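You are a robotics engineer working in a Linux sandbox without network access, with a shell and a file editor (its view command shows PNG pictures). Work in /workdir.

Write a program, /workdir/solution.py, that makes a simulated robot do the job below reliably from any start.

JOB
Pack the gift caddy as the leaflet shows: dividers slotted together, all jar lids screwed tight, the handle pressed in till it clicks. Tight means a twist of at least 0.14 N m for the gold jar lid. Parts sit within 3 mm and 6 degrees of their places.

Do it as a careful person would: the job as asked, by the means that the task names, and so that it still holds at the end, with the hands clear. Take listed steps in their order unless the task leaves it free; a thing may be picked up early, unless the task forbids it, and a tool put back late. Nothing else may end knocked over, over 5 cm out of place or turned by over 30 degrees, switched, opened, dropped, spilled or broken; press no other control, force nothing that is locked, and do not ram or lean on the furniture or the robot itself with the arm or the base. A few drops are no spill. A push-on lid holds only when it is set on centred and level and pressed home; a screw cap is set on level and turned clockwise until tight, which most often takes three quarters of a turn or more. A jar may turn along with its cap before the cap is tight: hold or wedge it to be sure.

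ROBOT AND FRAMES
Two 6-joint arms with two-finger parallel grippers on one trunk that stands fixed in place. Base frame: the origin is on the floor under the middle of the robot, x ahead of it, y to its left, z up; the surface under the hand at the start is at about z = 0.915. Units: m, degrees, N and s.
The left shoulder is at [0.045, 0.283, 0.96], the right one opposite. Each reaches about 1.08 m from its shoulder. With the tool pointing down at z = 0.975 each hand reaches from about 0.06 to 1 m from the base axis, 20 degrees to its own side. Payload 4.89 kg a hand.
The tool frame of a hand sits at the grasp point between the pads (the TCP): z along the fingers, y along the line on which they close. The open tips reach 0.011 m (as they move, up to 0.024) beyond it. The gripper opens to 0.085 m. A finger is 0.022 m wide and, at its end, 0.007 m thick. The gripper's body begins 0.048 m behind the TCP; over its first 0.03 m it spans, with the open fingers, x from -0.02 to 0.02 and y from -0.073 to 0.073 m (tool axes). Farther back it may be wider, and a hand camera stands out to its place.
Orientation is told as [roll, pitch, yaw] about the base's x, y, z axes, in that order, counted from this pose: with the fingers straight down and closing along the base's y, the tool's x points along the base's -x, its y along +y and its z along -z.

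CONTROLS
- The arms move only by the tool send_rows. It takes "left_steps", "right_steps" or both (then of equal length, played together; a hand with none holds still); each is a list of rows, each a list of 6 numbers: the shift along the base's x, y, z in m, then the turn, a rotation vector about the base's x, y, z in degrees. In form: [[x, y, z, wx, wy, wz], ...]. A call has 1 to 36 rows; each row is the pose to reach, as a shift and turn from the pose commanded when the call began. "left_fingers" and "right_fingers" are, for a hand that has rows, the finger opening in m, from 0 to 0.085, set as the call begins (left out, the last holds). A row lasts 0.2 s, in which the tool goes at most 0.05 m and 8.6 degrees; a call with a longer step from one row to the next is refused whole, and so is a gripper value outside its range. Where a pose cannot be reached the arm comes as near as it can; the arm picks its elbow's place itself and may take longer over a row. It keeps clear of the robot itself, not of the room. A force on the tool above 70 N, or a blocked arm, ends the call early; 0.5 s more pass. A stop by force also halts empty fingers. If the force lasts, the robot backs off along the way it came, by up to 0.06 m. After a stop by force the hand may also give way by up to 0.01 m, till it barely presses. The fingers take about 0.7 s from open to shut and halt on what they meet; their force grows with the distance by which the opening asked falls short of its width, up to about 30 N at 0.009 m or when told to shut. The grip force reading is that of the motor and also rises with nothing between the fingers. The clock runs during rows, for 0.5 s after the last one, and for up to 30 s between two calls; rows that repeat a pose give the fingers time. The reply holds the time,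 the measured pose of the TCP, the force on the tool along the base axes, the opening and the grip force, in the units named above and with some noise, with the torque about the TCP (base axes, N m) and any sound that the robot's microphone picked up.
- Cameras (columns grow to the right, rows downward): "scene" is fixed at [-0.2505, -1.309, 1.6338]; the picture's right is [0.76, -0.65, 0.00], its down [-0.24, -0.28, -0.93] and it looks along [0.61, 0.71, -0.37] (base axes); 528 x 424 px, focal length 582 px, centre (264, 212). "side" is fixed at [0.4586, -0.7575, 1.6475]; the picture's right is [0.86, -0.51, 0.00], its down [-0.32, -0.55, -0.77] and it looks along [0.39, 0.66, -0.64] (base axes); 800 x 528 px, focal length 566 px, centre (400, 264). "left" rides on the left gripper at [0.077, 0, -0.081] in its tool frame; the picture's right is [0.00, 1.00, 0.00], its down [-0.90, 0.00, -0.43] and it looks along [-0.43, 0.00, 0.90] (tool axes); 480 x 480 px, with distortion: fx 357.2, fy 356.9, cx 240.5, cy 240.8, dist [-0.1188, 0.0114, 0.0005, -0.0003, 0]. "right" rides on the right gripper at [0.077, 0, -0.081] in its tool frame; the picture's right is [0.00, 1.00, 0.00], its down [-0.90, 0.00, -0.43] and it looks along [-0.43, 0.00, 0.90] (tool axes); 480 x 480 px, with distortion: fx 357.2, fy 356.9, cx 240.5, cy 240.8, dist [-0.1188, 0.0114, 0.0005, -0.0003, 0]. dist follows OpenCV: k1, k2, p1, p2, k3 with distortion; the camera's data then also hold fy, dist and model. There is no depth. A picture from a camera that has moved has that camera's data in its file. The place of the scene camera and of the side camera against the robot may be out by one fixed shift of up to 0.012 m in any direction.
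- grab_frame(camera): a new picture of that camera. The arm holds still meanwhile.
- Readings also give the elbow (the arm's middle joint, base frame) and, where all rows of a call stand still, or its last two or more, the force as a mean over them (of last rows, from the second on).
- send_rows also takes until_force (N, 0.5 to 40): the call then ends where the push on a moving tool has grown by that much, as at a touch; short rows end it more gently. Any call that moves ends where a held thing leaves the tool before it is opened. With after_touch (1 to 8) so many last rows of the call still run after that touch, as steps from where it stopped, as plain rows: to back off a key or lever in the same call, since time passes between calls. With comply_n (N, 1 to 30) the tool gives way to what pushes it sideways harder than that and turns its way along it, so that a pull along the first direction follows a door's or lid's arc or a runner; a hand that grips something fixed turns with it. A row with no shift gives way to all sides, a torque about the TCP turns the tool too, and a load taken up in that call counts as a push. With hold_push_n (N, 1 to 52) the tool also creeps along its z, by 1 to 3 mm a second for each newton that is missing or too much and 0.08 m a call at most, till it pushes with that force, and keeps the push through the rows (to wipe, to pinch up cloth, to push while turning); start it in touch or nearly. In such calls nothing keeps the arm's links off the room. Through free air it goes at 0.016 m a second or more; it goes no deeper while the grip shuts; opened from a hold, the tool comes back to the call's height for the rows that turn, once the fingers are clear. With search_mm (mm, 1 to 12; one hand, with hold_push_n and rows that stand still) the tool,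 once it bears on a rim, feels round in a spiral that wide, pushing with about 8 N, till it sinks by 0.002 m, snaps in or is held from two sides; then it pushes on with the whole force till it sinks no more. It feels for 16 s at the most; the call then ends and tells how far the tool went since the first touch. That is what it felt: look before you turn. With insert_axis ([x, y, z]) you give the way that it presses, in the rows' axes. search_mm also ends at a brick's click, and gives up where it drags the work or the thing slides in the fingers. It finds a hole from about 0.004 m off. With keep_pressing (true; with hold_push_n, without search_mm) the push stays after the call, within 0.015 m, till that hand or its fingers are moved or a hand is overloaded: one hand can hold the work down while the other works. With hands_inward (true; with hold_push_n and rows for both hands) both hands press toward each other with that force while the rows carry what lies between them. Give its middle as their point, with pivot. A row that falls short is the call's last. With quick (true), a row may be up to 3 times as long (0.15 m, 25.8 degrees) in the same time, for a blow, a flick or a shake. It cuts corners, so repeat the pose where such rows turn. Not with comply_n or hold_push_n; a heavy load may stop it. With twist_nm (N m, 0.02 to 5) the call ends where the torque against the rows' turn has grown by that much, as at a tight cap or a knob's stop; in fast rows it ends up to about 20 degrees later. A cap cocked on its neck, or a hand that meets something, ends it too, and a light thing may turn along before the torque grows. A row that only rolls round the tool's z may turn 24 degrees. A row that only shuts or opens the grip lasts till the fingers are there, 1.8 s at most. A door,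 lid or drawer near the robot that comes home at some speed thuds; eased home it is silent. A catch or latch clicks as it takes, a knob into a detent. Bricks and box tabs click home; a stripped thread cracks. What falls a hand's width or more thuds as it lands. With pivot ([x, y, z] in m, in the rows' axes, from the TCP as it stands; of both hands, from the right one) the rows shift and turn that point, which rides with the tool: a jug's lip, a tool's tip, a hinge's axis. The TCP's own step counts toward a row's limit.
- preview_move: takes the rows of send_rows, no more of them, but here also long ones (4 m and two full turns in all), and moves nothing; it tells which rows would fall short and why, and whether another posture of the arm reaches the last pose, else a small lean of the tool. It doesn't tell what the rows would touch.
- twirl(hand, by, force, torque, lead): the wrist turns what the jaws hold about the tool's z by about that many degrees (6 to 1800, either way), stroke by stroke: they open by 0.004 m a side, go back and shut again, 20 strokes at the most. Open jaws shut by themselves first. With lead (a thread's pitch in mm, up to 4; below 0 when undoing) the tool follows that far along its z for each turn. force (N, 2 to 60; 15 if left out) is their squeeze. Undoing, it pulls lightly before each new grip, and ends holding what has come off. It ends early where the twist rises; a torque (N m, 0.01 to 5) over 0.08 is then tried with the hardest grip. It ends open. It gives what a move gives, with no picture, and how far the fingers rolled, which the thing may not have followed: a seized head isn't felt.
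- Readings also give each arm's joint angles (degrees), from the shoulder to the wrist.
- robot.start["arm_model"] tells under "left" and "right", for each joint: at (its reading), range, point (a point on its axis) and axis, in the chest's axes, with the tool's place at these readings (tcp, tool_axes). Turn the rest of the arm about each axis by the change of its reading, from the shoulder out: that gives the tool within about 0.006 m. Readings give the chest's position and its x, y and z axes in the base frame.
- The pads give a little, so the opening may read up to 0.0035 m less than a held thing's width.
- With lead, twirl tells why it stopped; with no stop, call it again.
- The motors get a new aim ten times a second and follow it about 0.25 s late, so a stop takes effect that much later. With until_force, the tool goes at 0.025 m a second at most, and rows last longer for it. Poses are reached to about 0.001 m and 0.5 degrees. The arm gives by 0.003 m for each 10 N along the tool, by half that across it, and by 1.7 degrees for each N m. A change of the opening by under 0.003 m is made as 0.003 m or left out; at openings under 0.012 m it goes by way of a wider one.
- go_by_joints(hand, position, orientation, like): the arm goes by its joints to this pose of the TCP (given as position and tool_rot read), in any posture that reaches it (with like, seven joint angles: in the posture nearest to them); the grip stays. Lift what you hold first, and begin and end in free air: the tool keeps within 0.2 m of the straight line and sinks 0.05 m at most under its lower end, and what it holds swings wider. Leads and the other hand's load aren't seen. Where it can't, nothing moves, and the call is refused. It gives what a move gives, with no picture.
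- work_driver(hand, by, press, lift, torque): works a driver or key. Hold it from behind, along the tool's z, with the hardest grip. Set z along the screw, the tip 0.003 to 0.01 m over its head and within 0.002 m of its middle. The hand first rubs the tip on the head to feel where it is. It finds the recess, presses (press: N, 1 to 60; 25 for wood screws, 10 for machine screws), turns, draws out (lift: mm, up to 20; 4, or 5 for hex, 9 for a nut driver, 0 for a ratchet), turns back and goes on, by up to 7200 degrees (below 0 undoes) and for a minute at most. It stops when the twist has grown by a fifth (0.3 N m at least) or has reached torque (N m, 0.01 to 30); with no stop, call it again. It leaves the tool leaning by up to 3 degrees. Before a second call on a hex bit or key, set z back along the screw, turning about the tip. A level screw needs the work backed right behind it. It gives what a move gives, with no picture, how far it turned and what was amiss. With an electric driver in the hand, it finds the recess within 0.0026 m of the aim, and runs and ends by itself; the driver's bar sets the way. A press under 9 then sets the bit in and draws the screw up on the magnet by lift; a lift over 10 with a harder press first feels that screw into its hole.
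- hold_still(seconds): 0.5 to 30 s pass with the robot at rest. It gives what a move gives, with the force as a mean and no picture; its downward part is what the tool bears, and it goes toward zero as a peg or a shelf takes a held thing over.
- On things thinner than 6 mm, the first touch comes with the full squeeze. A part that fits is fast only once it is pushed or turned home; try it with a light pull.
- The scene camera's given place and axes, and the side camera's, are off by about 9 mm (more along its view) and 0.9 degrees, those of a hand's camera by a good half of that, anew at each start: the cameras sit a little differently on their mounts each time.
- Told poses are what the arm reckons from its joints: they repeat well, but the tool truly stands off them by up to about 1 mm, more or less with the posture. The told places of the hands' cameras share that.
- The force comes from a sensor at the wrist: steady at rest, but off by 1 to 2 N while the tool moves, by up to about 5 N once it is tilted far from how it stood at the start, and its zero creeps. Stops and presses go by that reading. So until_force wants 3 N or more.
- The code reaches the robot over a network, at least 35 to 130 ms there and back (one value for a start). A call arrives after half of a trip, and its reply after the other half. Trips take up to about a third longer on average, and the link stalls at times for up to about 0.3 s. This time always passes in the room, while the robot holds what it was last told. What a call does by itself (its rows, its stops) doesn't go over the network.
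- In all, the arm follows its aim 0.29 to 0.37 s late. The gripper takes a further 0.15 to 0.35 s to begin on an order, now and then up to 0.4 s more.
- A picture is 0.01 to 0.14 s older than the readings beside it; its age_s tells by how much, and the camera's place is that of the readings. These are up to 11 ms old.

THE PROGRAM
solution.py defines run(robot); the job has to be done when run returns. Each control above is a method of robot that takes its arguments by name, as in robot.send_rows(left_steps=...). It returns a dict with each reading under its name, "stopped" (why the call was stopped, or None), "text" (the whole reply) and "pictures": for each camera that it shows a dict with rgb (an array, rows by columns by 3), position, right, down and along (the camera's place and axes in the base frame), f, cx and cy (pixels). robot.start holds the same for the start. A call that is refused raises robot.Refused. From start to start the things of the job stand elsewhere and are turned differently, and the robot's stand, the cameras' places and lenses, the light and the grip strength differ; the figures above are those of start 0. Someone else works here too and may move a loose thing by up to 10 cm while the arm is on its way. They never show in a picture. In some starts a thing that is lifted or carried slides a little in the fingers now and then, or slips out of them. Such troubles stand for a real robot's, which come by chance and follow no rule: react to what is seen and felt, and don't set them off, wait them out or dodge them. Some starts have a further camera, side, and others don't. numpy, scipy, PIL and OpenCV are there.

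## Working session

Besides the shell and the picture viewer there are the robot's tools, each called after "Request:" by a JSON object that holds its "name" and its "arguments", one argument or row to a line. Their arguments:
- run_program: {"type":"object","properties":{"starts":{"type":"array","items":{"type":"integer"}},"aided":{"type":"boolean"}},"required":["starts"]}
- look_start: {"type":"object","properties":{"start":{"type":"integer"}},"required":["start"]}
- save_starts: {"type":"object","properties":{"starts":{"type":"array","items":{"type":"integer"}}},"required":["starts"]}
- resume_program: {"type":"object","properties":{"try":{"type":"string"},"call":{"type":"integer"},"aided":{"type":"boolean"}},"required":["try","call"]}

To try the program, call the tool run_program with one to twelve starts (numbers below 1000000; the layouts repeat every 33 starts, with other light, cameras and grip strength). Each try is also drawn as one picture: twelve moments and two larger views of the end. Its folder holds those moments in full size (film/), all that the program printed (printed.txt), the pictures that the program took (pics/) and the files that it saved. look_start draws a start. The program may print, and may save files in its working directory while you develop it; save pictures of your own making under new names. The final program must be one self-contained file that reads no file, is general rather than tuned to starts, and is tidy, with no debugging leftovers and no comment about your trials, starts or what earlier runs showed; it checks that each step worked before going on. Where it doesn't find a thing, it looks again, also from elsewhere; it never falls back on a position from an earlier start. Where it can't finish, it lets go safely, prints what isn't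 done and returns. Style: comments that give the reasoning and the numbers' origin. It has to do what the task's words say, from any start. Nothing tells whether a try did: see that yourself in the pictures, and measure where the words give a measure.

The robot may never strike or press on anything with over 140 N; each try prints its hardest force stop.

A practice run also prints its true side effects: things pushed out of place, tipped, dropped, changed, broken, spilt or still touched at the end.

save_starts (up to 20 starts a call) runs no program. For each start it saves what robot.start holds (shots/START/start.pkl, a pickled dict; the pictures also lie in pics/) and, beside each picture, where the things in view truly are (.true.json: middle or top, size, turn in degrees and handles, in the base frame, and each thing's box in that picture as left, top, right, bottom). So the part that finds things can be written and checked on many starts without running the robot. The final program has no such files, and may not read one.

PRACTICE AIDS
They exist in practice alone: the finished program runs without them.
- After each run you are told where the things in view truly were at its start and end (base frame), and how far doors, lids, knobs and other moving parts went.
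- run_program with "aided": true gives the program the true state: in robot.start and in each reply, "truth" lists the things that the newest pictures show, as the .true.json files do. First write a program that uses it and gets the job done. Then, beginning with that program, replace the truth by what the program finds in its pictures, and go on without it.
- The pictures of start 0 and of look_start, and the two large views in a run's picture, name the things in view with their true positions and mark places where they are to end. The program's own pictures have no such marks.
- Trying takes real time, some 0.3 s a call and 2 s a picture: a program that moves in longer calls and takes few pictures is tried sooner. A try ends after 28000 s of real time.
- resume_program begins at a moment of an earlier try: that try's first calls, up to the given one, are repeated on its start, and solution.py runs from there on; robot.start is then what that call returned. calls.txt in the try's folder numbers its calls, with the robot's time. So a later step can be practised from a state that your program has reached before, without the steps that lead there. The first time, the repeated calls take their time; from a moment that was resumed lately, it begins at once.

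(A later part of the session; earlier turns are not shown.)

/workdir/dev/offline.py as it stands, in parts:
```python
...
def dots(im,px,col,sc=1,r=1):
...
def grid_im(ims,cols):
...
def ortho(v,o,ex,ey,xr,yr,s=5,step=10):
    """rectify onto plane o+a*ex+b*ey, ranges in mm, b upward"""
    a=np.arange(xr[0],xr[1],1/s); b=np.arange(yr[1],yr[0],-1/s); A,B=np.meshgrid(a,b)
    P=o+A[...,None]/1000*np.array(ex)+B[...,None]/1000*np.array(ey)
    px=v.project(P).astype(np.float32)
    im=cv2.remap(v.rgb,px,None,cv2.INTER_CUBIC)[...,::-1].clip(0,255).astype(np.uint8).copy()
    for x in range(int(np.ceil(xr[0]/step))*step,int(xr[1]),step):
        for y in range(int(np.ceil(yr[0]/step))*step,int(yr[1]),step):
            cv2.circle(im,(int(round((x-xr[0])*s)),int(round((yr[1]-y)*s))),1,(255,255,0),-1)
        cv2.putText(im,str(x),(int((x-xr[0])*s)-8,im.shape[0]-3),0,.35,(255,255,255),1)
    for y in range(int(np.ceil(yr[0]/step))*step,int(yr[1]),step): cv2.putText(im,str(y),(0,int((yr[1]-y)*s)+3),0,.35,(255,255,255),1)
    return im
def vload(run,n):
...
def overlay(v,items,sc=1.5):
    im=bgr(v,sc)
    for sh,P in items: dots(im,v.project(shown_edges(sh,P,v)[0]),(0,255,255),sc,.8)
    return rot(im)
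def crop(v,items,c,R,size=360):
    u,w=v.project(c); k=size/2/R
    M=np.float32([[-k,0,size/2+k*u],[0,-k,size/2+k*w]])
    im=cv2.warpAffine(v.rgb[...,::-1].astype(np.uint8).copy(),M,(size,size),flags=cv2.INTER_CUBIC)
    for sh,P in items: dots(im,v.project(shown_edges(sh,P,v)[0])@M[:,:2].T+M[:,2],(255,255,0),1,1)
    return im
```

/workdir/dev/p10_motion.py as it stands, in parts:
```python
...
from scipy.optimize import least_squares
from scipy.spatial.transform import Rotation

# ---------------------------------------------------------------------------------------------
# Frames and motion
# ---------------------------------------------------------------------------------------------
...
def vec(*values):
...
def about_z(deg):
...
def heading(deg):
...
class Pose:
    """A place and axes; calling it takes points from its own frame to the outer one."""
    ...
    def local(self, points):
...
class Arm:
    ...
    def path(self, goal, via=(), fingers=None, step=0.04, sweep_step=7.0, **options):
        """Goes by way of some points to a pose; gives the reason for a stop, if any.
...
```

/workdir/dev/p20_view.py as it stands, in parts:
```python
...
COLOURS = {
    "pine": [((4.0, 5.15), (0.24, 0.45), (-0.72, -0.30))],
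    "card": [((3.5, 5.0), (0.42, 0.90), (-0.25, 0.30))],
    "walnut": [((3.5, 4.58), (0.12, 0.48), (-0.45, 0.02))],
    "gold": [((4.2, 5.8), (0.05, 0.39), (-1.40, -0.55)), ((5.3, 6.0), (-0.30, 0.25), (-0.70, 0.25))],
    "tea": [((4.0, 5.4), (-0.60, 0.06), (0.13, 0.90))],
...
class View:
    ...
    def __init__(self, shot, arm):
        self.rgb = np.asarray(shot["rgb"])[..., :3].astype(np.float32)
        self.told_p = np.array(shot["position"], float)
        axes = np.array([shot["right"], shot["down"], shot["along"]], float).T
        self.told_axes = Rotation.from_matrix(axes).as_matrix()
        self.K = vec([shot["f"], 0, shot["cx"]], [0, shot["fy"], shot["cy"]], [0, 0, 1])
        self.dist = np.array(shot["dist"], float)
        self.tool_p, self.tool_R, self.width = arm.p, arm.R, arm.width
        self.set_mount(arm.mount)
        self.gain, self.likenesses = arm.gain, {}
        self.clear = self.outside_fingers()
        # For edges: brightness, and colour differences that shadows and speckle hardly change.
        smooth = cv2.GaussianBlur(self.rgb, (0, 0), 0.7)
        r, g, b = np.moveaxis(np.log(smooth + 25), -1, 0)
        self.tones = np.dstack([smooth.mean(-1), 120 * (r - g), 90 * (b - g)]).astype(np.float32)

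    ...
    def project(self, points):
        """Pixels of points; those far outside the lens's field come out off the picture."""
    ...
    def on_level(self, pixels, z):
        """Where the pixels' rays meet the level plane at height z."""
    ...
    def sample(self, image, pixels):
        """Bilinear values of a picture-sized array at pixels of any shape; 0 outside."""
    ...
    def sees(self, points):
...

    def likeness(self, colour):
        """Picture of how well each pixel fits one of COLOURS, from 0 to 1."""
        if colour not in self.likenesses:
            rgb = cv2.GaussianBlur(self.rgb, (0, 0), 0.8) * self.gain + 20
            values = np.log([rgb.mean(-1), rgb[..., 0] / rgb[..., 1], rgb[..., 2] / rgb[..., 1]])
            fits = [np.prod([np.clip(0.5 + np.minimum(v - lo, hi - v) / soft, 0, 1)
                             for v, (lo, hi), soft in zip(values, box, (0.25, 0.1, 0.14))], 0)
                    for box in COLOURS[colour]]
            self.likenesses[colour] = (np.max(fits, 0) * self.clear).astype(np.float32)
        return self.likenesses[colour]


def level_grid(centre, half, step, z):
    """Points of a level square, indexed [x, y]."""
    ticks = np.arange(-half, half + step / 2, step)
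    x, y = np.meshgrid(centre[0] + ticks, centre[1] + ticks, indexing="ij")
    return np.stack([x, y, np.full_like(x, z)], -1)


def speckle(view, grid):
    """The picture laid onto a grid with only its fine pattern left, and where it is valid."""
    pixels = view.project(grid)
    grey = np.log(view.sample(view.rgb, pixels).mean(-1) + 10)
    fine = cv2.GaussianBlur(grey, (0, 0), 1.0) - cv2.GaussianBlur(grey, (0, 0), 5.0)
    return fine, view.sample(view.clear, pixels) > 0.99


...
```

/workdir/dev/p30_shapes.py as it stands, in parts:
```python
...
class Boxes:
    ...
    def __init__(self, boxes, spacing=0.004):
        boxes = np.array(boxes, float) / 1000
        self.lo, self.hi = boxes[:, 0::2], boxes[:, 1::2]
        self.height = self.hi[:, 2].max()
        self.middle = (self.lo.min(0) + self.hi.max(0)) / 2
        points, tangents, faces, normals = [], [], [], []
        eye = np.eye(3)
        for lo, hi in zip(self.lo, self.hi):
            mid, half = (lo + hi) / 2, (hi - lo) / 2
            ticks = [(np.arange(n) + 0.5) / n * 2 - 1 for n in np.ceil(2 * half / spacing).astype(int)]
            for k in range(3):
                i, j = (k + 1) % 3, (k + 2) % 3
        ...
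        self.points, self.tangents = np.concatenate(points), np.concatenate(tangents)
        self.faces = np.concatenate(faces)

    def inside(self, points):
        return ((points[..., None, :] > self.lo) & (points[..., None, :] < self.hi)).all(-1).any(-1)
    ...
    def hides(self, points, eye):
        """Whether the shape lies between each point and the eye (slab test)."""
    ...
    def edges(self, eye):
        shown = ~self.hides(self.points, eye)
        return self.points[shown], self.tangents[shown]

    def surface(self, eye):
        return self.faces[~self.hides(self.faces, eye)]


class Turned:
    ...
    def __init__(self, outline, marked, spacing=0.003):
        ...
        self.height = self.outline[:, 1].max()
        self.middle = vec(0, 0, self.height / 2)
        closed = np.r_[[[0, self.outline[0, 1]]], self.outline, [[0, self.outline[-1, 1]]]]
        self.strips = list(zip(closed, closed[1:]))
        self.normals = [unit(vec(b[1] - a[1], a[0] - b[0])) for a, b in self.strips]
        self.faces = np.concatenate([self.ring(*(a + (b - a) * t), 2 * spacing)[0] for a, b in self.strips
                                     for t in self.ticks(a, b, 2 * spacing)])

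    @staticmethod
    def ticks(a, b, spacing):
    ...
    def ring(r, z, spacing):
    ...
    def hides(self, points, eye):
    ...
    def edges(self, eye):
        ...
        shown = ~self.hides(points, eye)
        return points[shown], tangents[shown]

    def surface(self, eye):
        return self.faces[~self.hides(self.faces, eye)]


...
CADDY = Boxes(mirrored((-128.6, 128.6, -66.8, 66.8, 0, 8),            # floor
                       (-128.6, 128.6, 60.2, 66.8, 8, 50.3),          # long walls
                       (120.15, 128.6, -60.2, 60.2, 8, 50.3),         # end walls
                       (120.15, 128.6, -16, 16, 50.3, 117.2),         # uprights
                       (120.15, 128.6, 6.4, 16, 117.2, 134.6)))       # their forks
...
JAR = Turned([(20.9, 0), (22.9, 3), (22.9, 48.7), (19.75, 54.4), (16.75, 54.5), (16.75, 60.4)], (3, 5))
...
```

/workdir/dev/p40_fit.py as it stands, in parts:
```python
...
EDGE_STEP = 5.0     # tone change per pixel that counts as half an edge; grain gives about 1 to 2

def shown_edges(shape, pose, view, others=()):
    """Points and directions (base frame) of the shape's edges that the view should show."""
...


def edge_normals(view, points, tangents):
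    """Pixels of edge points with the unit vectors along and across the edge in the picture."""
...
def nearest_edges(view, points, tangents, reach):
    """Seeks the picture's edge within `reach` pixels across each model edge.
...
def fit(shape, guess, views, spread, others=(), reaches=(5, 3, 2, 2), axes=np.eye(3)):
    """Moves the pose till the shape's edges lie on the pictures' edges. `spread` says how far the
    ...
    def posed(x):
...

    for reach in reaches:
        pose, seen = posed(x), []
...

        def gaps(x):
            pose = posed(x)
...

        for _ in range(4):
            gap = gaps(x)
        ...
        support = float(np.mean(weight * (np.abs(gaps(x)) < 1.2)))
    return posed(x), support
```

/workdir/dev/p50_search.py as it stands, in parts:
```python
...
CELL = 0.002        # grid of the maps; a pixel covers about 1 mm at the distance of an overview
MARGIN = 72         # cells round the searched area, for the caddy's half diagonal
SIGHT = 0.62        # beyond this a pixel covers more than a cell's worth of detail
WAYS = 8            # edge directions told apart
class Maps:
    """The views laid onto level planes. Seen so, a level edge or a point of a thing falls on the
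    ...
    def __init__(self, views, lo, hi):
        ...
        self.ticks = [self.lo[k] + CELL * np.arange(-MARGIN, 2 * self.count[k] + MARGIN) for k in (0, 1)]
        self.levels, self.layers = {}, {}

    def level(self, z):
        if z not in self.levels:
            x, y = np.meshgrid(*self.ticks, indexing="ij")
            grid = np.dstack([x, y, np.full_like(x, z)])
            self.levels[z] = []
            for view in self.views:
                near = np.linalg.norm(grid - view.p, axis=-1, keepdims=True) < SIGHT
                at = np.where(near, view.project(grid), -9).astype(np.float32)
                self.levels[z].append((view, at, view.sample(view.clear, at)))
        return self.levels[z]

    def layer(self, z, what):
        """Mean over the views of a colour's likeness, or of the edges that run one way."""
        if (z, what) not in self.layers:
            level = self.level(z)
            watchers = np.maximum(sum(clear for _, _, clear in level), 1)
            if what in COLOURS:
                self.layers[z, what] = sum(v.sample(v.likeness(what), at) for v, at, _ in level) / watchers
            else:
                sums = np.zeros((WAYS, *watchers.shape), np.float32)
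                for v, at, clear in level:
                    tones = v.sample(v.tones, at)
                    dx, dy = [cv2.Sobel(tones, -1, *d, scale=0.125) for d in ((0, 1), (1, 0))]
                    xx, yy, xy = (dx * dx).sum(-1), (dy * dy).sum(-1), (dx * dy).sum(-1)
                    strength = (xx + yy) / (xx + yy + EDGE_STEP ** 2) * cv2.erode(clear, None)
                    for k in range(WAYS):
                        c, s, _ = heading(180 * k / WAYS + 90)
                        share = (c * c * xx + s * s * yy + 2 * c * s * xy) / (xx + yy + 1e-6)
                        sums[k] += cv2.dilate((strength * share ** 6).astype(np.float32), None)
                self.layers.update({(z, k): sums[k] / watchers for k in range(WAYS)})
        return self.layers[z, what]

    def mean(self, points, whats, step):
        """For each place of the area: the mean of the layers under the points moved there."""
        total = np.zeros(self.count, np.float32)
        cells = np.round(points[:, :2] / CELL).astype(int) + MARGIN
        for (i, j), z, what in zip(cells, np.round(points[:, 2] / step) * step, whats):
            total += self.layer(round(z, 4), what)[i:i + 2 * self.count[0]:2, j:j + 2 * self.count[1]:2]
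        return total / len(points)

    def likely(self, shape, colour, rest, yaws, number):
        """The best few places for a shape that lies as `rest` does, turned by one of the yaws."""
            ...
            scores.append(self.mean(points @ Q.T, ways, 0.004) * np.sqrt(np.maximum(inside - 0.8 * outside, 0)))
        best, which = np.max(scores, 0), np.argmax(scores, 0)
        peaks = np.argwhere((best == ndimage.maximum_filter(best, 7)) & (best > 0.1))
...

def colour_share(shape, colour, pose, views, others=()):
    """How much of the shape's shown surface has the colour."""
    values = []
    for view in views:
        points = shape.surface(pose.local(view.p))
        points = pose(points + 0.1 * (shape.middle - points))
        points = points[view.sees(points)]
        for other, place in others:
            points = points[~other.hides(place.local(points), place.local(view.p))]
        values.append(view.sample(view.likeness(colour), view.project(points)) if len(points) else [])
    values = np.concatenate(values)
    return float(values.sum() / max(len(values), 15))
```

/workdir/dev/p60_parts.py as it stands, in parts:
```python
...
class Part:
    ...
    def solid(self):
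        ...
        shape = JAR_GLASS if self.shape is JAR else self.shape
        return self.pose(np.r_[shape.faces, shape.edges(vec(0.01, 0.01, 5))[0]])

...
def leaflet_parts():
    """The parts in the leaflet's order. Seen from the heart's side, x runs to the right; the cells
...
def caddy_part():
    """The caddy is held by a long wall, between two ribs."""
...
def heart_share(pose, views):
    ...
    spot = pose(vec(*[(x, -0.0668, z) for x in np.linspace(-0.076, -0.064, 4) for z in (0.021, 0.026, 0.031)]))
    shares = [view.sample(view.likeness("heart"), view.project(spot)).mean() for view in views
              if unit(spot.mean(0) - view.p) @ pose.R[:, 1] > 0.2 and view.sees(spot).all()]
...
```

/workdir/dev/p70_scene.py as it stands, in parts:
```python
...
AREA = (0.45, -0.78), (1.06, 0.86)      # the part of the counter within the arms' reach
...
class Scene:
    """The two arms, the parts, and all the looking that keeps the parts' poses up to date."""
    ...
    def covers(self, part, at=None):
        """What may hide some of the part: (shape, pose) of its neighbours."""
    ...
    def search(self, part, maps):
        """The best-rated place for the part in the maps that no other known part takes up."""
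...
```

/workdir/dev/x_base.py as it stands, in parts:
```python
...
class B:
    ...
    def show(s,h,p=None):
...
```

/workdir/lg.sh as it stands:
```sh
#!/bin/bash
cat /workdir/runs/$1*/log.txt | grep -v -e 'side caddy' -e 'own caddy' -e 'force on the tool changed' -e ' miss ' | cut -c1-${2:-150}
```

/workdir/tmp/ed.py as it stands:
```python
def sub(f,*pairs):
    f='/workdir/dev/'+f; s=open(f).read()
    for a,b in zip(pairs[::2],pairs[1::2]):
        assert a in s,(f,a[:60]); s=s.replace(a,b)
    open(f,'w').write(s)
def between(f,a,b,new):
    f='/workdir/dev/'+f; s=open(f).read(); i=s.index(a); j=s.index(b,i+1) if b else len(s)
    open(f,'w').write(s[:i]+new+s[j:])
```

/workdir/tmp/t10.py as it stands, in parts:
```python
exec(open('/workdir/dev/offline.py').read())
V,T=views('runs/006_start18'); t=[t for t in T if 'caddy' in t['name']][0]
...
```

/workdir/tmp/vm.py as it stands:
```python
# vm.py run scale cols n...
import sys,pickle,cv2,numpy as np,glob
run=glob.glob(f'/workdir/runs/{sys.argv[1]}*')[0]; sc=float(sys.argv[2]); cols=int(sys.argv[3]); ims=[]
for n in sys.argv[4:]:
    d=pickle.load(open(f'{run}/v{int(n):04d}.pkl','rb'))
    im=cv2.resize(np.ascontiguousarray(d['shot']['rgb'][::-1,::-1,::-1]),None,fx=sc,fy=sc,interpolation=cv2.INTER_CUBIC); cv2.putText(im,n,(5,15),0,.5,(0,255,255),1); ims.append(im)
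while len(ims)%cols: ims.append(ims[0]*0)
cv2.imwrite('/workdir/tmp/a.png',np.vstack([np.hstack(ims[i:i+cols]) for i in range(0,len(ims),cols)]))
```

```bash
cd /workdir; for r in runs/017_*; do echo "== $r"; grep -E 'TROUBLE|GIVEUP|Traceback|Error|SOUND' $r/log.txt | cut -c1-130 | head -24; done
```

```text
== runs/017_start1
== runs/017_start2
== runs/017_start3
#85 TROUBLE the long divider is not to be found
#111 TROUBLE the long divider is not to be found
#137 TROUBLE the long divider is not to be found
#137 GIVEUP long divider
#296 TROUBLE the maple syrup is not to be found
#322 TROUBLE the maple syrup is not to be found
#348 TROUBLE the maple syrup is not to be found
#348 GIVEUP maple syrup
#703 TROUBLE the handle could not be gripped
== runs/017_start4
== runs/017_start5
== runs/017_start6
#85 TROUBLE the long divider is not to be found
#111 TROUBLE the long divider is not to be found
#137 TROUBLE the long divider is not to be found
#137 GIVEUP long divider
#300 TROUBLE the maple syrup is not to be found
#326 TROUBLE the maple syrup is not to be found
#352 TROUBLE the maple syrup is not to be found
#352 GIVEUP maple syrup
#495 TROUBLE the lid 1 could not be gripped
#575   SOUND heard: thud
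#688 TROUBLE the right arm did not get to [ 0.54 -0.06  1.02]: None
#723 TROUBLE the lid 4 is not to be found
#749 TROUBLE the lid 4 is not to be found
#749 GIVEUP lid 4
#764 Traceback (most recent call last):
AttributeError: 'NoneType' object has no attribute 'p'
```

```bash
cd /workdir; cat runs/017_start1/printed.txt | tail -3; head -22 runs/017_start3/log.txt | cut -c1-130; python tmp/vm.py 017_start3 0.75 4 12 14 16 18 20 22 34 36 38 40 42 44 && echo ok; ls -l --time-style=full-iso runs/017_start3/{v0002.pkl,log.txt} runs/017_start6/{v0002.pkl,log.txt} runs/016_start0/log.txt
```

```text
#0 ==== step 0 t 0.0000 cpu 0
#44  caddy r=0.49 [0.8057 0.1366 0.9157] 89.2 t0.1 err [-0.2 -0.3  0. ] -179.8 tilt 0
#44  long divider r=0.26 [0.8823 0.5497 0.9225] 94.9 t0.1 err [-4.7 59.8 -1.5] -0.1 tilt 0
#44  short divider 1 r=0.60 [0.7119 0.5447 0.9228] 94.9 t0.1 err [-0.  -0.3 -1.3] -0.1 tilt 0
#44  short divider 2 r=0.43 [0.7667 0.5493 0.923 ] 95.0 t0.2 err [ 0.7 -0.7 -1.1] -0.0 tilt 0
#44  short divider 3 r=0.40 [0.8216 0.5541 0.9228] 95.0 t0.1 err [ 0.7 -0.9 -1.3] 0.0 tilt 0
#44  cocoa tin r=0.42 [0.8393 0.4101 0.9225] 5.4 t0.2 err [ 1.5 -0.9 -1.9] 0.4 tilt 0
#44  tea tin r=0.54 [0.7627 0.4038 0.9227] 4.0 t0.5 err [ 1.  -0.3 -1.7] -1.0 tilt 0
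#44  maple syrup r=0.27 [ 0.917  -0.2378  0.9221] -0.0 t0.1 err [ 1.   1.2 -2.2] 96.0 tilt 0
#44  honey r=0.48 [ 0.9008 -0.4374  0.9229] 0.0 t0.1 err [ 0.7  1.5 -1.4] 10.0 tilt 0
#44  strawberry jar r=0.58 [ 0.8294 -0.3343  0.9226] 0.0 t0.1 err [ 0.3  0.7 -4.2] 96.0 tilt 0
#44  apricot jar r=0.42 [ 0.844  -0.1954  0.9229] 0.1 t0.2 err [-0.1  0.6 -3.9] 96.1 tilt 0
#44  blueberry jar r=0.56 [ 0.8219 -0.404   0.9229] -0.0 t0.0 err [ 0.9  1.  -3.9] 96.0 tilt 0
#44  mint jar r=0.54 [ 0.8365 -0.2646  0.9234] -0.0 t0.2 err [ 0.5  1.3 -3.4] 96.0 tilt 0
#44  lid 1 r=0.83 [ 0.765  -0.2571  0.9228] 0.0 t0.1 err [-0.   0.9 -0.6] 96.0 tilt 0
#44  lid 2 r=0.83 [ 0.7333 -0.4238  0.9221] -0.0 t0.0 err [-23.7 -96.8  -1.3] 96.0 tilt 0
#44  lid 3 r=0.81 [ 0.7722 -0.1877  0.9236] 0.0 t0.1 err [0.2 0.3 0.2] 96.0 tilt 0
#44  lid 4 r=0.78 [ 0.758  -0.3267  0.9221] 0.0 t0.1 err [ 1.   0.2 -1.3] 96.0 tilt 0
#44  handle r=0.57 [ 0.9778 -0.3107  0.922 ] 83.9 t0.1 
#44 ==== step 1 t 71.2000 cpu 267
#44 plan caddy 0.7900 left [-91.  -0.   0.   0.] [-90.   0.  -0.   0.]
#48 hover caddy r=0.39 [0.8064 0.1368 0.9156] -90.9 t0.1 err [ 0.5 -0.1 -0.1] 0.1 tilt 0
ok
-rw-r--r-- 1 agent agent  14751 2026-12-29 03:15:58.128173716 +0000 runs/016_start0/log.txt
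-rw-r--r-- 1 agent agent  34848 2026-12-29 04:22:23.220364228 +0000 runs/017_start3/log.txt
-rw-r--r-- 1 agent agent 694297 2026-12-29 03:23:06.160041214 +0000 runs/017_start3/v0002.pkl
-rw-r--r-- 1 agent agent  32561 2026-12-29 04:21:54.812362870 +0000 runs/017_start6/log.txt
-rw-r--r-- 1 agent agent 694297 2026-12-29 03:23:07.119954354 +0000 runs/017_start6/v0002.pkl
```

View /workdir/tmp/a.png

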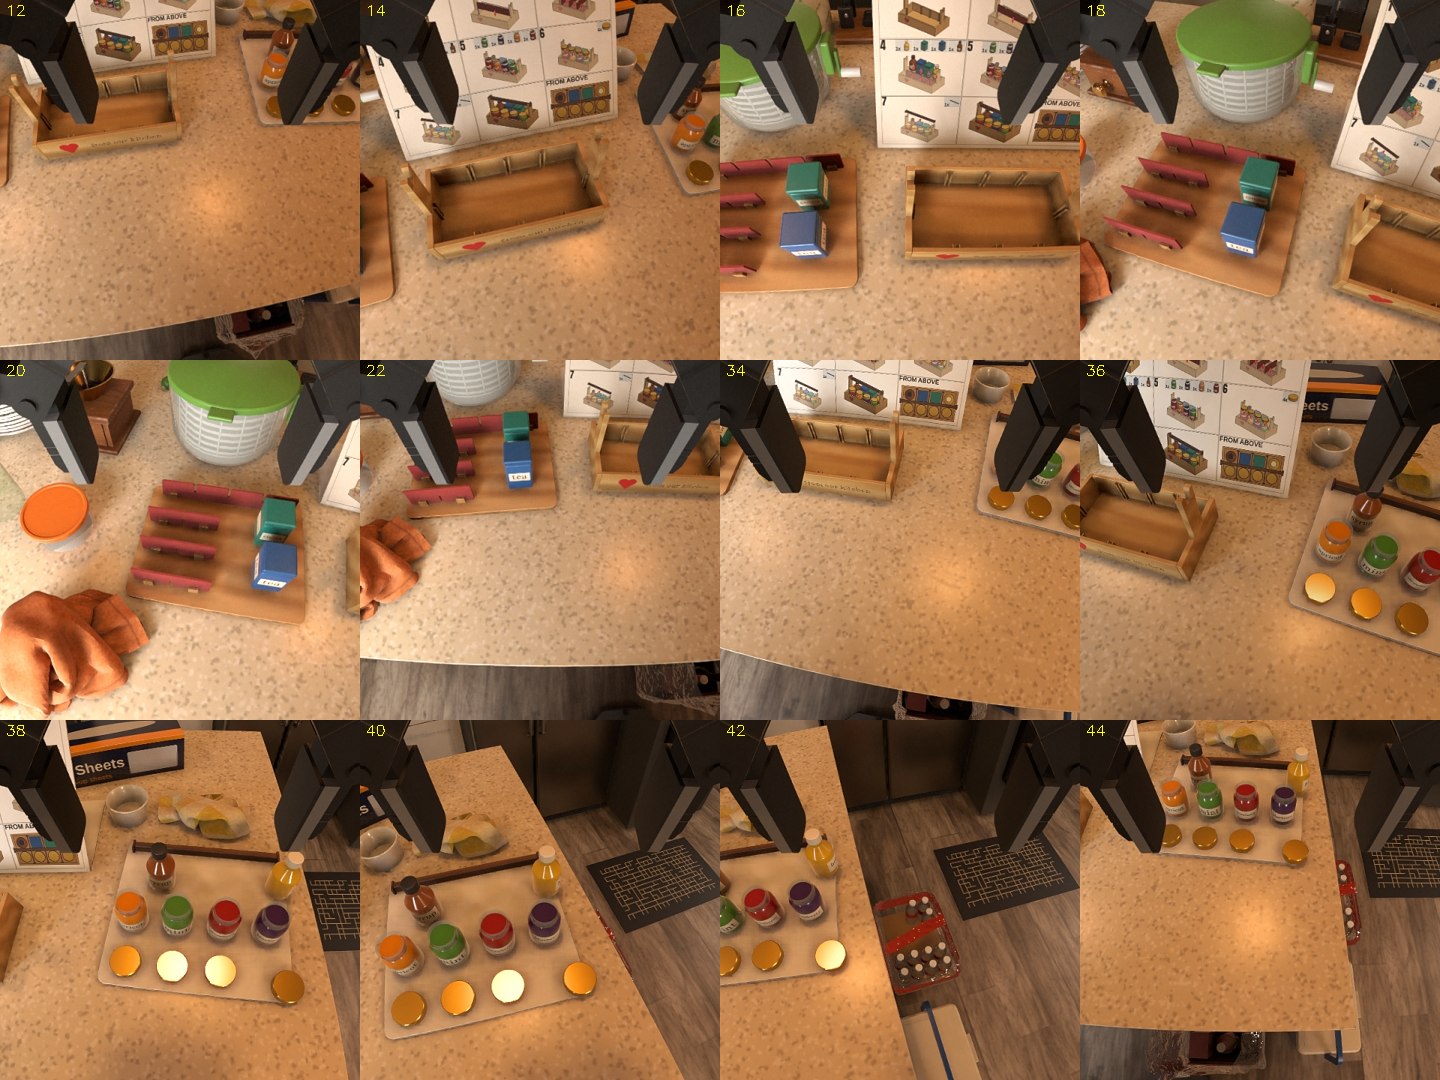

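```bash
cd /workdir; ./lg.sh 017_start3 150 | sed -n '/step 14/,$p' | grep -v -e 'held thing left' -e ' free ' -e 'torque grew' -e '^#[0-9]*     ' -e stroke | cut -c1-140 | head -70; grep '====' runs/017_start3/log.txt | awk '{printf "%s/%s ",$6,$8}'
```

```text
#468 ==== step 14 t 780.5000 cpu 314
#468 plan lid 1 0.0400 right [20.  0. -0.  0.] [50.  0.  0. -0.]
#472 hover lid 1 r=0.66 [ 0.7651 -0.2568  0.9229] -0.0 t0.1 err [ 0.1  1.1 -0.5] 96.0 tilt 0
#476 grip lid 1 0.0464 32.1 t 797.7000
#483 held lid 1 r=0.54 [0.5409 0.1209 1.0037] 30.3 t2.1 err [-0.3  0.7 -1.7] 96.3 tilt 0
#486 held lid 1 r=0.62 [0.541  0.1222 1.0039] 30.2 t2.8 err [-0.2  1.  -2.5] 96.2 tilt 2
#489 held lid 1 r=0.67 [0.5413 0.122  1.0063] 29.7 t2.5 err [-0.5  1.1 -2.1] 95.7 tilt 5
#492 held lid 1 r=0.69 [0.541  0.1203 1.0048] 30.2 t0.3 err [-0.   1.3 -2.6] 95.2 tilt 4
#495 touch [0.1296 0.121  6.7245]
#496 first [ 1.1296 -0.279   5.4245] [ 1.  -0.6 10.5] [-0.19 -0.24  0.05]
#502 packed lid 1 r=0.55 [0.5415 0.1197 0.9826] 30.2 t0.4 err [-0.5  3.7  1.2] 112.2 tilt 0
#502 seat error [1.1247 0.6694 2.5309] 0.2269
#536 packed lid 1 r=0.58 [0.5414 0.1234 0.9787] 30.1 t0.3 err [ 0.5  1.4 -0.7] 19.1 tilt 0
#536 seat error [-2.2699  0.5668 -1.4692] 0.0905
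#536 ==== step 15 t 907.9000 cpu 317
#536 plan lid 2 3.0900 right [-10.  -1.  -8.   0.] [40.  5. -6.  0.]
#540 hover lid 2 r=0.64 [ 0.7331 -0.4238  0.9223] -0.0 t0.0 err [-23.9 -96.8  -1.1] 96.0 tilt 0
#544 grip lid 2 0.0460 31.7 t 954.9000
#551 held lid 2 r=0.62 [0.5385 0.0621 1.0078] 48.8 t1.5 err [ -2.4 -60.1  28.4] 37.8 tilt 0
#554 touch [0.4253 0.2908 2.5064]
#555 first [1.3253 0.1908 1.8064] [ 0.3 -0.6  7.1] [-0.31 -0.23 -0.02]
#561 packed lid 2 r=0.38 [0.542  0.0608 0.9823] 50.1 t0.2 err [  1.  -61.2   2.9] 39.1 tilt 0
#561 seat error [-0.1136  0.9301  1.9296] 0.1611
#589 packed lid 2 r=0.38 [0.5425 0.0632 0.9797] 50.1 t0.1 err [  0.5 -58.9   0.3] 39.1 tilt 0
#589 seat error [-2.805   1.3221 -0.772 ] 0.1510
#589 ==== step 16 t 1051.2000 cpu 353
#589 plan lid 3 4.5700 right [ 10.   3. -16.   0.] [ 40.  10. -12.   0.]
#593 hover lid 3 r=0.62 [ 0.7718 -0.1877  0.9236] 0.0 t0.1 err [-0.2  1.2  0.2] 96.0 tilt 0
#597 grip lid 3 0.0456 32.0 t 1098.8000
#604 held lid 3 r=0.49 [0.5407 0.0055 1.0051] 29.2 t2.3 err [-1.2  2.2 -0.3] 95.2 tilt 0
#607 held lid 3 r=0.49 [0.5419 0.0027 1.0044] 30.1 t2.5 err [-1.9  3.  -0. ] 95.1 tilt 2
#610 held lid 3 r=0.51 [0.5413 0.0017 1.006 ] 30.3 t2.6 err [-1.8  2.4  0.6] 95.3 tilt 1
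#613 held lid 3 r=0.48 [0.5402 0.0046 1.0063] 29.0 t2.8 err [-3.4  4.6  1.9] 94.0 tilt 3
#615 touch [-0.0917  0.5099 24.0513]
#616 first [ 8.7083  3.8099 12.7513] [ 8.4  2.5 14.6] [-0.33 -0.37  0.21]
#622 packed lid 3 r=0.02 [0.5408 0.0033 0.9791] 29.6 t0.1 err [-30.1   8.3  39.7] 120.6 tilt 90
#622 seat error [-2.9119  1.296  -0.9724] 0.0771
#638 packed lid 3 r=0.00 [0.5401 0.0025 0.9792] 29.5 t0.1 err [-30.9   7.5  39.8] 120.5 tilt 90
#638 seat error [-2.2891  0.5827 -0.9533] 0.1379
#638 ==== step 17 t 1155.3000 cpu 416
#638 plan lid 4 0.2500 right [ 0.  0.  0. -0.] [-41.   0.   0.  -0.]
#642 hover lid 4 r=0.61 [ 0.7581 -0.3271  0.9219] 0.0 t0.1 err [ 1.1  0.9 -1.5] 96.0 tilt 0
#646 grip lid 4 0.0460 32.4 t 1174.0000
#653 held lid 4 r=0.33 [ 0.5389 -0.06    1.0052] -40.5 t1.9 err [ 1.  -1.2 -1.2] 96.5 tilt 0
#656 touch [ 0.0127 -0.3186  7.0674]
#657 first [ 0.1127 -0.6186  0.5674] [-1.6 -0.6  4.6] [-0.04  0.08  0.04]
#662 packed lid 4 r=0.22 [ 0.5397 -0.0611  0.9813] -40.6 t0.4 err [-0.2  1.9 -0.1] 118.4 tilt 0
#662 seat error [0.6475 0.3441 1.4636] 0.1371
#696 packed lid 4 r=0.15 [ 0.5406 -0.0588  0.9792] -40.5 t0.3 err [-0.4  2.2 -0.2] 23.5 tilt 0
#696 seat error [-1.4208  0.8431 -0.5372] 0.0327
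#696 ==== step 18 t 1274.8000 cpu 418
#696 plan handle 3.4300 right [ 84.  -1. -10.   0.] [ 90.   0. -10.   0.]
#700 hover handle r=0.47 [ 0.9756 -0.3131  0.9219] 83.9 t0.1 
#703 TROUBLE the handle could not be gripped
#711  handle r=0.67 [ 0.9752 -0.3152  0.9239] 83.9 t0.1 
#711 plan handle 3.4300 right [ 84.  -1. -10.   0.] [ 90.   0. -10.   0.]
#714 hover handle r=0.51 [ 0.9752 -0.3152  0.924 ] 83.9 t0.2 
#718 grip handle 0.0120 31.8 t 1319.2000
#725 held handle r=0.46 [0.5689 0.0334 1.0656] 91.0 t1.3 
#728 held handle r=0.47 [0.5702 0.0289 1.0632] 89.6 t0.3 
#731 hook 0.0047 [-0.7 -0.5  0.8] [ 0.16 -0.08  0.01]
#734 pull 0.0074 [-1.1 -0.2  0.2] [ 0.03 -0.1  -0.01]
#734 shift 0.8394
#737 level [-0.4895  1.6307 20.4923] [-1.3  0.5  0.3] [-0.04 -0.14  0.  ]
#738 touch [-0.1895  2.0307 20.5923] [-0.8  0.2 -0.2] [-0.03 -0.1  -0.01]
#741 pressed [-0.0895  1.6307 12.6923] [-1.8 -0.1 11. ]
#748 top [-0.5143  0.1112 13.0869] [-0.8  0.2  0.3]
#749 pressed 15 [-0.6143  0.0112 12.7869] [-2.7 -1.4 15.8]
#750 pressed 25 [-0.7143 -0.0888 12.5869] [-3.7 -2.4 25.7]
#751 pressed 35 [-0.7143 -0.4888 12.1869] [-4.5 -3.3 35.6]
0.0000/0 71.2000/267 133.1000/267 235.3000/280 286.7000/281 329.1000/282 380.2000/284 419.9000/285 459.7000/286 566.0000/305 613.9000/307 655.1000/308 695.0000/310 738.6000/312 780.5000/314 907.9000/317 1051.2000/353 1155.3000/416 1274.8000/418 
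```

```bash
cd /workdir; nproc; free -m; env | grep -i -e thread -e omp; python -c "
import cv2,numpy; print(cv2.getNumThreads(), cv2.__version__, numpy.__version__)
try:
    import threadpoolctl; print(threadpoolctl.threadpool_info())
except Exception as e: print(e)"; cat /sys/fs/cgroup/cpu.max /sys/fs/cgroup/memory.max 2>/dev/null; du -sh runs; df -h /workdir | tail -1
```

```text
2
               total        used        free      shared  buff/cache   available
Mem:            3984         352        3471          13         382        3632
Swap:              0           0           0
2 4.12.0 2.3.5
No module named 'threadpoolctl'
1.6G	runs
/dev/vda        252G  3.2G   78G   4% /
```

```bash
cd /workdir
rm -rf runs/01[345]_start0/pics runs/017_*/pics; cd tmp; cat > e.py <<'E'
from ed import *
sub('p10_motion.py','''from scipy.spatial.transform import Rotation
''','''from scipy.spatial.transform import Rotation

cv2.setNumThreads(1)        # the pictures are too small for threads to pay
''')
sub('p20_view.py','''np.asarray(shot["rgb"])[..., :3].astype(np.float32)''','''np.asarray(shot["rgb"])[..., :3].astype(np.uint8)''',
'''        self.gain, self.likenesses = arm.gain, {}
''','''        self.gain, self.weight = arm.gain, 1.0
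''','''        smooth = cv2.GaussianBlur(self.rgb, (0, 0), 0.7)
''','''        smooth = cv2.GaussianBlur(self.rgb.astype(np.float32), (0, 0), 0.7)
        self.smooth = np.round(smooth).astype(np.uint8)
''','''np.log(view.sample(view.rgb, pixels).mean(-1) + 10)''','''np.log(view.sample(view.rgb.mean(-1, dtype=np.float32), pixels) + 10)''')
between('p20_view.py','    def likeness(self','def level_grid','''    def likeness(self, colour, pixels):
        """How well the pixels fit one of COLOURS, from 0 to 1."""
        r, g, b = np.moveaxis(self.sample(self.smooth, pixels) * np.float32(self.gain) + 20, -1, 0)
        values = np.log([(r + g + b) / 3, r / g, b / g])
        fits = [np.prod([np.clip(0.5 + np.minimum(v - lo, hi - v) / soft, 0, 1)
                         for v, (lo, hi), soft in zip(values, box, (0.25, 0.1, 0.14))], 0)
                for box in COLOURS[colour]]
        return np.max(fits, 0)


''')
sub('p30_shapes.py','''        points, tangents, faces, normals = [], [], [], []''','''        self.radius = np.linalg.norm(self.hi.max(0) - self.middle)
        points, tangents, faces = [], [], []''','''        self.middle = vec(0, 0, self.height / 2)
''','''        self.middle = vec(0, 0, self.height / 2)
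        self.radius = np.linalg.norm(self.outline - self.middle[1:], axis=1).max()
''','''        self.faces = np.concatenate(faces)
''','''        self.faces = np.concatenate(faces)
        self.hull = self.points
''','''self.ticks(a, b, 2 * spacing)])
''','''self.ticks(a, b, 2 * spacing)])
        self.hull = np.concatenate([self.ring(r, z, 0.004)[0] for r, z in self.outline])
''')
between('p40_fit.py','def shown_edges(','def edge_normals','''def in_sight(points, view, others):
    """Which points the view has in its field, and hidden by none of the (shape, pose) pairs."""
    keep = view.sees(points)
    rays = view.p - points
    rays /= np.linalg.norm(rays, axis=1, keepdims=True)
    for shape, pose in others:
        offset = pose(shape.middle) - points
        near = keep & ((offset ** 2).sum(1) - (offset * rays).sum(1) ** 2 < shape.radius ** 2)
        if near.any():
            keep[near] = ~shape.hides(pose.local(points[near]), pose.local(view.p))
    return keep


def shown_edges(shape, pose, view, others=()):
    """Points and directions, in the shape's frame, of the edges that the view should show."""
    points, tangents = shape.edges(pose.local(view.p))
    keep = in_sight(pose(points), view, others)
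    return points[keep], tangents[keep]


''')
between('p40_fit.py','    for reach in reaches:','        def gaps(x)','''    for k, reach in enumerate(reaches):
        pose = posed(x)
        if k % 2 == 0:          # what is hidden changes little from one round to the next
            shown = [(view, *shown_edges(shape, pose, view, others)) for view in views]
        seen = [(view, points, *nearest_edges(view, pose(points), tangents @ pose.R.T, reach))
                for view, points, tangents in shown if len(points) >= 5]
        if not seen:
            return guess, 0.0
        weight = np.concatenate([s[4] for s in seen])
        trust = np.concatenate([np.full(len(s[1]), s[0].weight) for s in seen])

''')
between('p40_fit.py','        for _ in range(4):','    return posed(x), support','''        # The steps are so small that the gaps are linear in them.
        gap, start = gaps(x), x
        slope = np.stack([(gaps(x + step) - gap) / step.sum() for step in np.diag([1e-5] * 3 + [1e-2] * 3)], 1) * spread
        for _ in range(4):
            left = gap + slope @ ((x - start) / spread)
            # Neighbouring edge points err together, so each counts as if good to 2 pixels only.
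            w = trust * weight / (1 + (left / (0.25 * reach)) ** 2) / 2.0 ** 2
            x = x - spread * np.linalg.solve(np.einsum("ni,n,nj->ij", slope, w, slope) + np.eye(6),
                                             (w * left) @ slope + x / spread)
        support = float(np.mean(weight * (np.abs(gaps(x)) < 1.2)))
''')
between('p50_search.py','        self.levels, self.layers = {}, {}','    def likely(','''        self.layers = {}

    def patches(self, z):
        """For each view: the block of cells round its field, their pixels, and which it sees."""
        border = vec(*[(u, v) for u in (0, 240, 479) for v in (0, 240, 479)])
        for view in self.views:
            field = np.clip(view.on_level(border, z), view.p - 0.8 * SIGHT, view.p + 0.8 * SIGHT)
            block = tuple(slice(*np.searchsorted(t, (c.min(), c.max()))) for t, c in zip(self.ticks, field.T))
            x, y = np.meshgrid(self.ticks[0][block[0]], self.ticks[1][block[1]], indexing="ij")
            if min(x.shape) > 3:
                grid = np.dstack([x, y, np.full_like(x, z)])
                pixels = view.project(grid).astype(np.float32)
                yield view, block, pixels, view.sample(view.clear, pixels) * (((grid - view.p) ** 2).sum(-1) < SIGHT ** 2)

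    def layer(self, z, what):
        """Mean over the views of a colour's likeness, or of the edges that run one way (0 to 255)."""
        if (z, what) not in self.layers:
            kinds = [what] if what in COLOURS else range(WAYS)
            *sums, watchers = np.zeros((len(kinds) + 1, *map(len, self.ticks)), np.float32)
            for view, block, pixels, clear in self.patches(z):
                watchers[block] += clear
                if what in COLOURS:
                    sums[0][block] += view.likeness(what, pixels) * clear
                    continue
                tones = view.sample(view.tones, pixels)
                dx, dy = [cv2.Sobel(tones, -1, *d, scale=0.125) for d in ((0, 1), (1, 0))]
                xx, yy, xy = [np.einsum("ijk,ijk->ij", a, b) for a, b in ((dx, dx), (dy, dy), (dx, dy))]
                strength = (xx + yy) / (xx + yy + EDGE_STEP ** 2) * cv2.erode(clear, None)
                for k in kinds:
                    c, s, _ = np.float32(heading(180 * k / WAYS + 90))
                    share = (c * c * xx + s * s * yy + 2 * c * s * xy) / (xx + yy + 1e-6)
                    sums[k][block] += cv2.dilate(strength * np.square(share * share * share), None)
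            self.layers.update({(z, k): np.uint8(255 * total / np.maximum(watchers, 1)) for k, total in zip(kinds, sums)})
        return self.layers[z, what]

    def mean(self, points, whats, step):
        """For each place of the area: the mean of the layers under the points moved there."""
        total = np.zeros(self.count, np.uint16)
        cells = np.round(points[:, :2] / CELL).astype(int) + MARGIN
        for (i, j), z, what in zip(cells, np.round(points[:, 2] / step) * step, whats):
            total += self.layer(round(z, 4), what)[i:i + 2 * self.count[0]:2, j:j + 2 * self.count[1]:2]
        return total / np.float32(255 * len(points))

''')
between('p50_search.py','def colour_share(',None,'''def colour_share(shape, colour, pose, views, others=()):
    """How much of the shape's shown surface has the colour."""
    values, some = [[]], shape.faces[::1 + len(shape.faces) // 250]
    for view in views:
        points = some[~shape.hides(some, pose.local(view.p))]
        points = pose(points + 0.1 * (shape.middle - points))
        points = points[in_sight(points, view, others)]
        if len(points):
            values.append(view.likeness(colour, view.project(points)))
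    values = np.concatenate(values)
    return float(values.sum() / max(len(values), 15))
''')
sub('p50_search.py','''        best, which = np.max''','''        best, which = np.max''')
sub('p30_shapes.py','''        return self.points[shown], self.tangents[shown]

    def surface(self, eye):
        return self.faces[~self.hides(self.faces, eye)]
''','''        return self.points[shown], self.tangents[shown]
''','''        return points[shown], tangents[shown]

    def surface(self, eye):
        return self.faces[~self.hides(self.faces, eye)]
''','''        return points[shown], tangents[shown]
''')
sub('p60_parts.py','view.sample(view.likeness("heart"), view.project(spot)).mean()','view.likeness("heart", view.project(spot)).mean()',
'shape.edges(vec(0.01, 0.01, 5))[0]]','shape.hull]')
sub('offline.py','v.project(shown_edges(sh,P,v)[0]),(0,255','v.project(P(shown_edges(sh,P,v)[0])),(0,255','v.project(shown_edges(sh,P,v)[0])@M','v.project(P(shown_edges(sh,P,v)[0]))@M','cv2.remap(v.rgb,px','cv2.remap(v.rgb.astype(np.float32),px')
E
python e.py; cat >> ../dev/offline.py <<'E'
KEY={'lid':'lid','cocoa':'cocoa','tea':'tea t','long':'long','short':'short'}
def truth_of(part,truth):
    k=part.name.split()[0]; return [t for t in truth if KEY.get(k,k) in t['name']]
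def true_pose(part,t):
    R=about_z(t['yaw']); mid=np.array([0,0,.033]) if part.shape is JAR else np.array([0,0,.068]) if part.shape is CADDY else part.shape.middle
    return Pose(np.array(t['centre'])-R@mid,R)
def scene():
    s=Scene.__new__(Scene); s.caddy,s.parts=caddy_part(),leaflet_parts(); return s
def survey_views(run,ns=(12,14,16,18,20,22,34,36,38,40,42,44)):
    vs=[vload(run,n) for n in ns]; T={}
    import json
    s=int(run.split('start')[-1])
    for v in vs:
        for t in v.truth: T[t['name'],tuple(np.round(t['centre'],2))]=t
    return vs,list(T.values())
E
cat > t9.py <<'E'
import sys; sys.path.insert(0,'/workdir/dev')
from offline import *
import resource,cProfile,pstats
def main():
  for run in sys.argv[1:]:
    vs,T=survey_views('/workdir/runs/'+run); S=scene(); t0=time.process_time()
    maps=Maps(vs,*AREA); out=[]
    for part in [S.caddy,*S.parts[4:16],*S.parts[:4],S.parts[16]]:
        pose,r=S.search(part,maps); part.pose=pose
        ts=truth_of(part,T); e=min([np.linalg.norm((true_pose(part,t).p-pose.p)[:2])*1000 for t in ts],default=-1) if pose else 999
        out.append(f'{part.name[:4]} {r:.2f}'+(f'!{e:.0f}' if e>3 else ''))
    print(run,*out,f'| {time.process_time()-t0:.0f}s',resource.getrusage(0).ru_maxrss//1024,'MB',len(maps.layers))
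cProfile.run('main()','/tmp/prof'); pstats.Stats('/tmp/prof').sort_stats('tottime').print_stats(14)
E
python t9.py 017_start3 2>&1 | cut -c1-330 | grep -v '^$'
```

```text
017_start3 cadd 0.49 coco 0.41 tea  0.54 mapl 0.26 hone 0.48 stra 0.58 apri 0.42 blue 0.56 mint 0.53 lid  0.83!100 lid  0.82 lid  0.82 lid  0.78 long 0.29!60 shor 0.60 shor 0.43 shor 0.40 hand 0.64 | 19s 304 MB 175
Tue Dec 29 04:33:12 2026    /tmp/prof
         2137509 function calls (2137507 primitive calls) in 19.213 seconds
   Ordered by: internal time
   List reduced from 283 to 14 due to restriction <14>
   ncalls  tottime  percall  cumtime  percall filename:lineno(function)
     1185    3.640    0.003   14.157    0.012 parts:749(mean)
    21795    3.104    0.000    3.456    0.000 parts:335(project)
    60749    2.864    0.000    2.864    0.000 {method 'reduce' of 'numpy.ufunc' objects}
     5931    1.647    0.000    1.647    0.000 {remap}
     1208    1.111    0.001    2.120    0.002 parts:382(likeness)
     1001    0.833    0.001    6.650    0.007 parts:716(patches)
   105008    0.644    0.000   10.156    0.000 parts:728(layer)
     1852    0.530    0.000    1.808    0.001 parts:639(nearest_edges)
     2440    0.424    0.000    0.424    0.000 {built-in method numpy._core._multiarray_umath.c_einsum}
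   157876    0.401    0.000    0.401    0.000 {built-in method builtins.round}
```

```bash
cd /workdir/tmp; cat > z.py <<'E'
import sys; sys.path.insert(0,'/workdir/dev')
from offline import *
ims=[]
for run in ('017_start3','017_start6','017_start2'):
    vs,T=survey_views('/workdir/runs/'+run); S=scene()
    for p in [S.caddy,*S.parts[:16]]:
        ts=truth_of(p,T); k=int(p.name[-1])-1 if p.name[-1].isdigit() else 0
        if k<len(ts): p.pose=true_pose(p,ts[k])
    out=[]
    for p in [S.caddy,*S.parts[:13]]:
        V=[v for v in vs if np.linalg.norm(v.p-p.pose.p)<SIGHT]; c=S.covers(p)
        P,s=fit(p.shape,p.pose,V,(.004,.004,.004,.5,.5,3),c,(6,4,2,2)); out.append(f'{p.name[:4]} {s:.2f}/{colour_share(p.shape,p.colour,P,V,c):.2f}'); p.pose=P
    print(*out)
    if run!='017_start2':
      for p,v,R in ((S.parts[0],vs[4],125),(S.parts[0],vs[3],125),(S.parts[6],vs[8],50),(S.parts[6],vs[9],50)):
        size=360; u,w=v.project(p.pose(p.shape.middle)); k=size/2/R
        M=np.float32([[-k,0,size/2+k*u],[0,-k,size/2+k*w]])
        im=cv2.warpAffine(v.rgb[...,::-1].copy(),M,(size,size),flags=cv2.INTER_CUBIC)
        q,t=shown_edges(p.shape,p.pose,v,S.covers(p))
        if len(q):
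          at,_,wt=nearest_edges(v,p.pose(q),t@p.pose.R.T,2); px=v.project(p.pose(q)); ok=wt*(np.linalg.norm(at-px,axis=1)<1.2)>.5
          dots(im,px[ok]@M[:,:2].T+M[:,2],(0,255,0),1,1); dots(im,px[~ok]@M[:,:2].T+M[:,2],(255,255,255),1,1)
        ims.append(im)
cv2.imwrite('a.png',grid_im(ims,4))
E
python z.py
```

```text
cadd 0.70/0.60 long 0.69/0.88 shor 0.64/0.92 shor 0.66/0.92 shor 0.77/0.84 coco 0.71/0.63 tea  0.76/0.66 mapl 0.66/0.16 hone 0.71/0.47 stra 0.76/0.45 apri 0.66/0.40 blue 0.75/0.57 mint 0.73/0.52 lid  0.90/0.79
cadd 0.66/0.77 long 0.72/0.81 shor 0.65/0.90 shor 0.65/0.90 shor 0.68/0.80 coco 0.66/0.53 tea  0.66/0.71 mapl 0.61/0.18 hone 0.63/0.50 stra 0.70/0.42 apri 0.65/0.46 blue 0.71/0.52 mint 0.71/0.55 lid  0.86/0.93
cadd 0.78/0.86 long 0.61/0.41 shor 0.62/0.53 shor 0.60/0.51 shor 0.65/0.73 coco 0.63/0.43 tea  0.64/0.33 mapl 0.73/0.27 hone 0.76/0.38 stra 0.73/0.47 apri 0.70/0.43 blue 0.73/0.68 mint 0.74/0.49 lid  0.88/0.92
```

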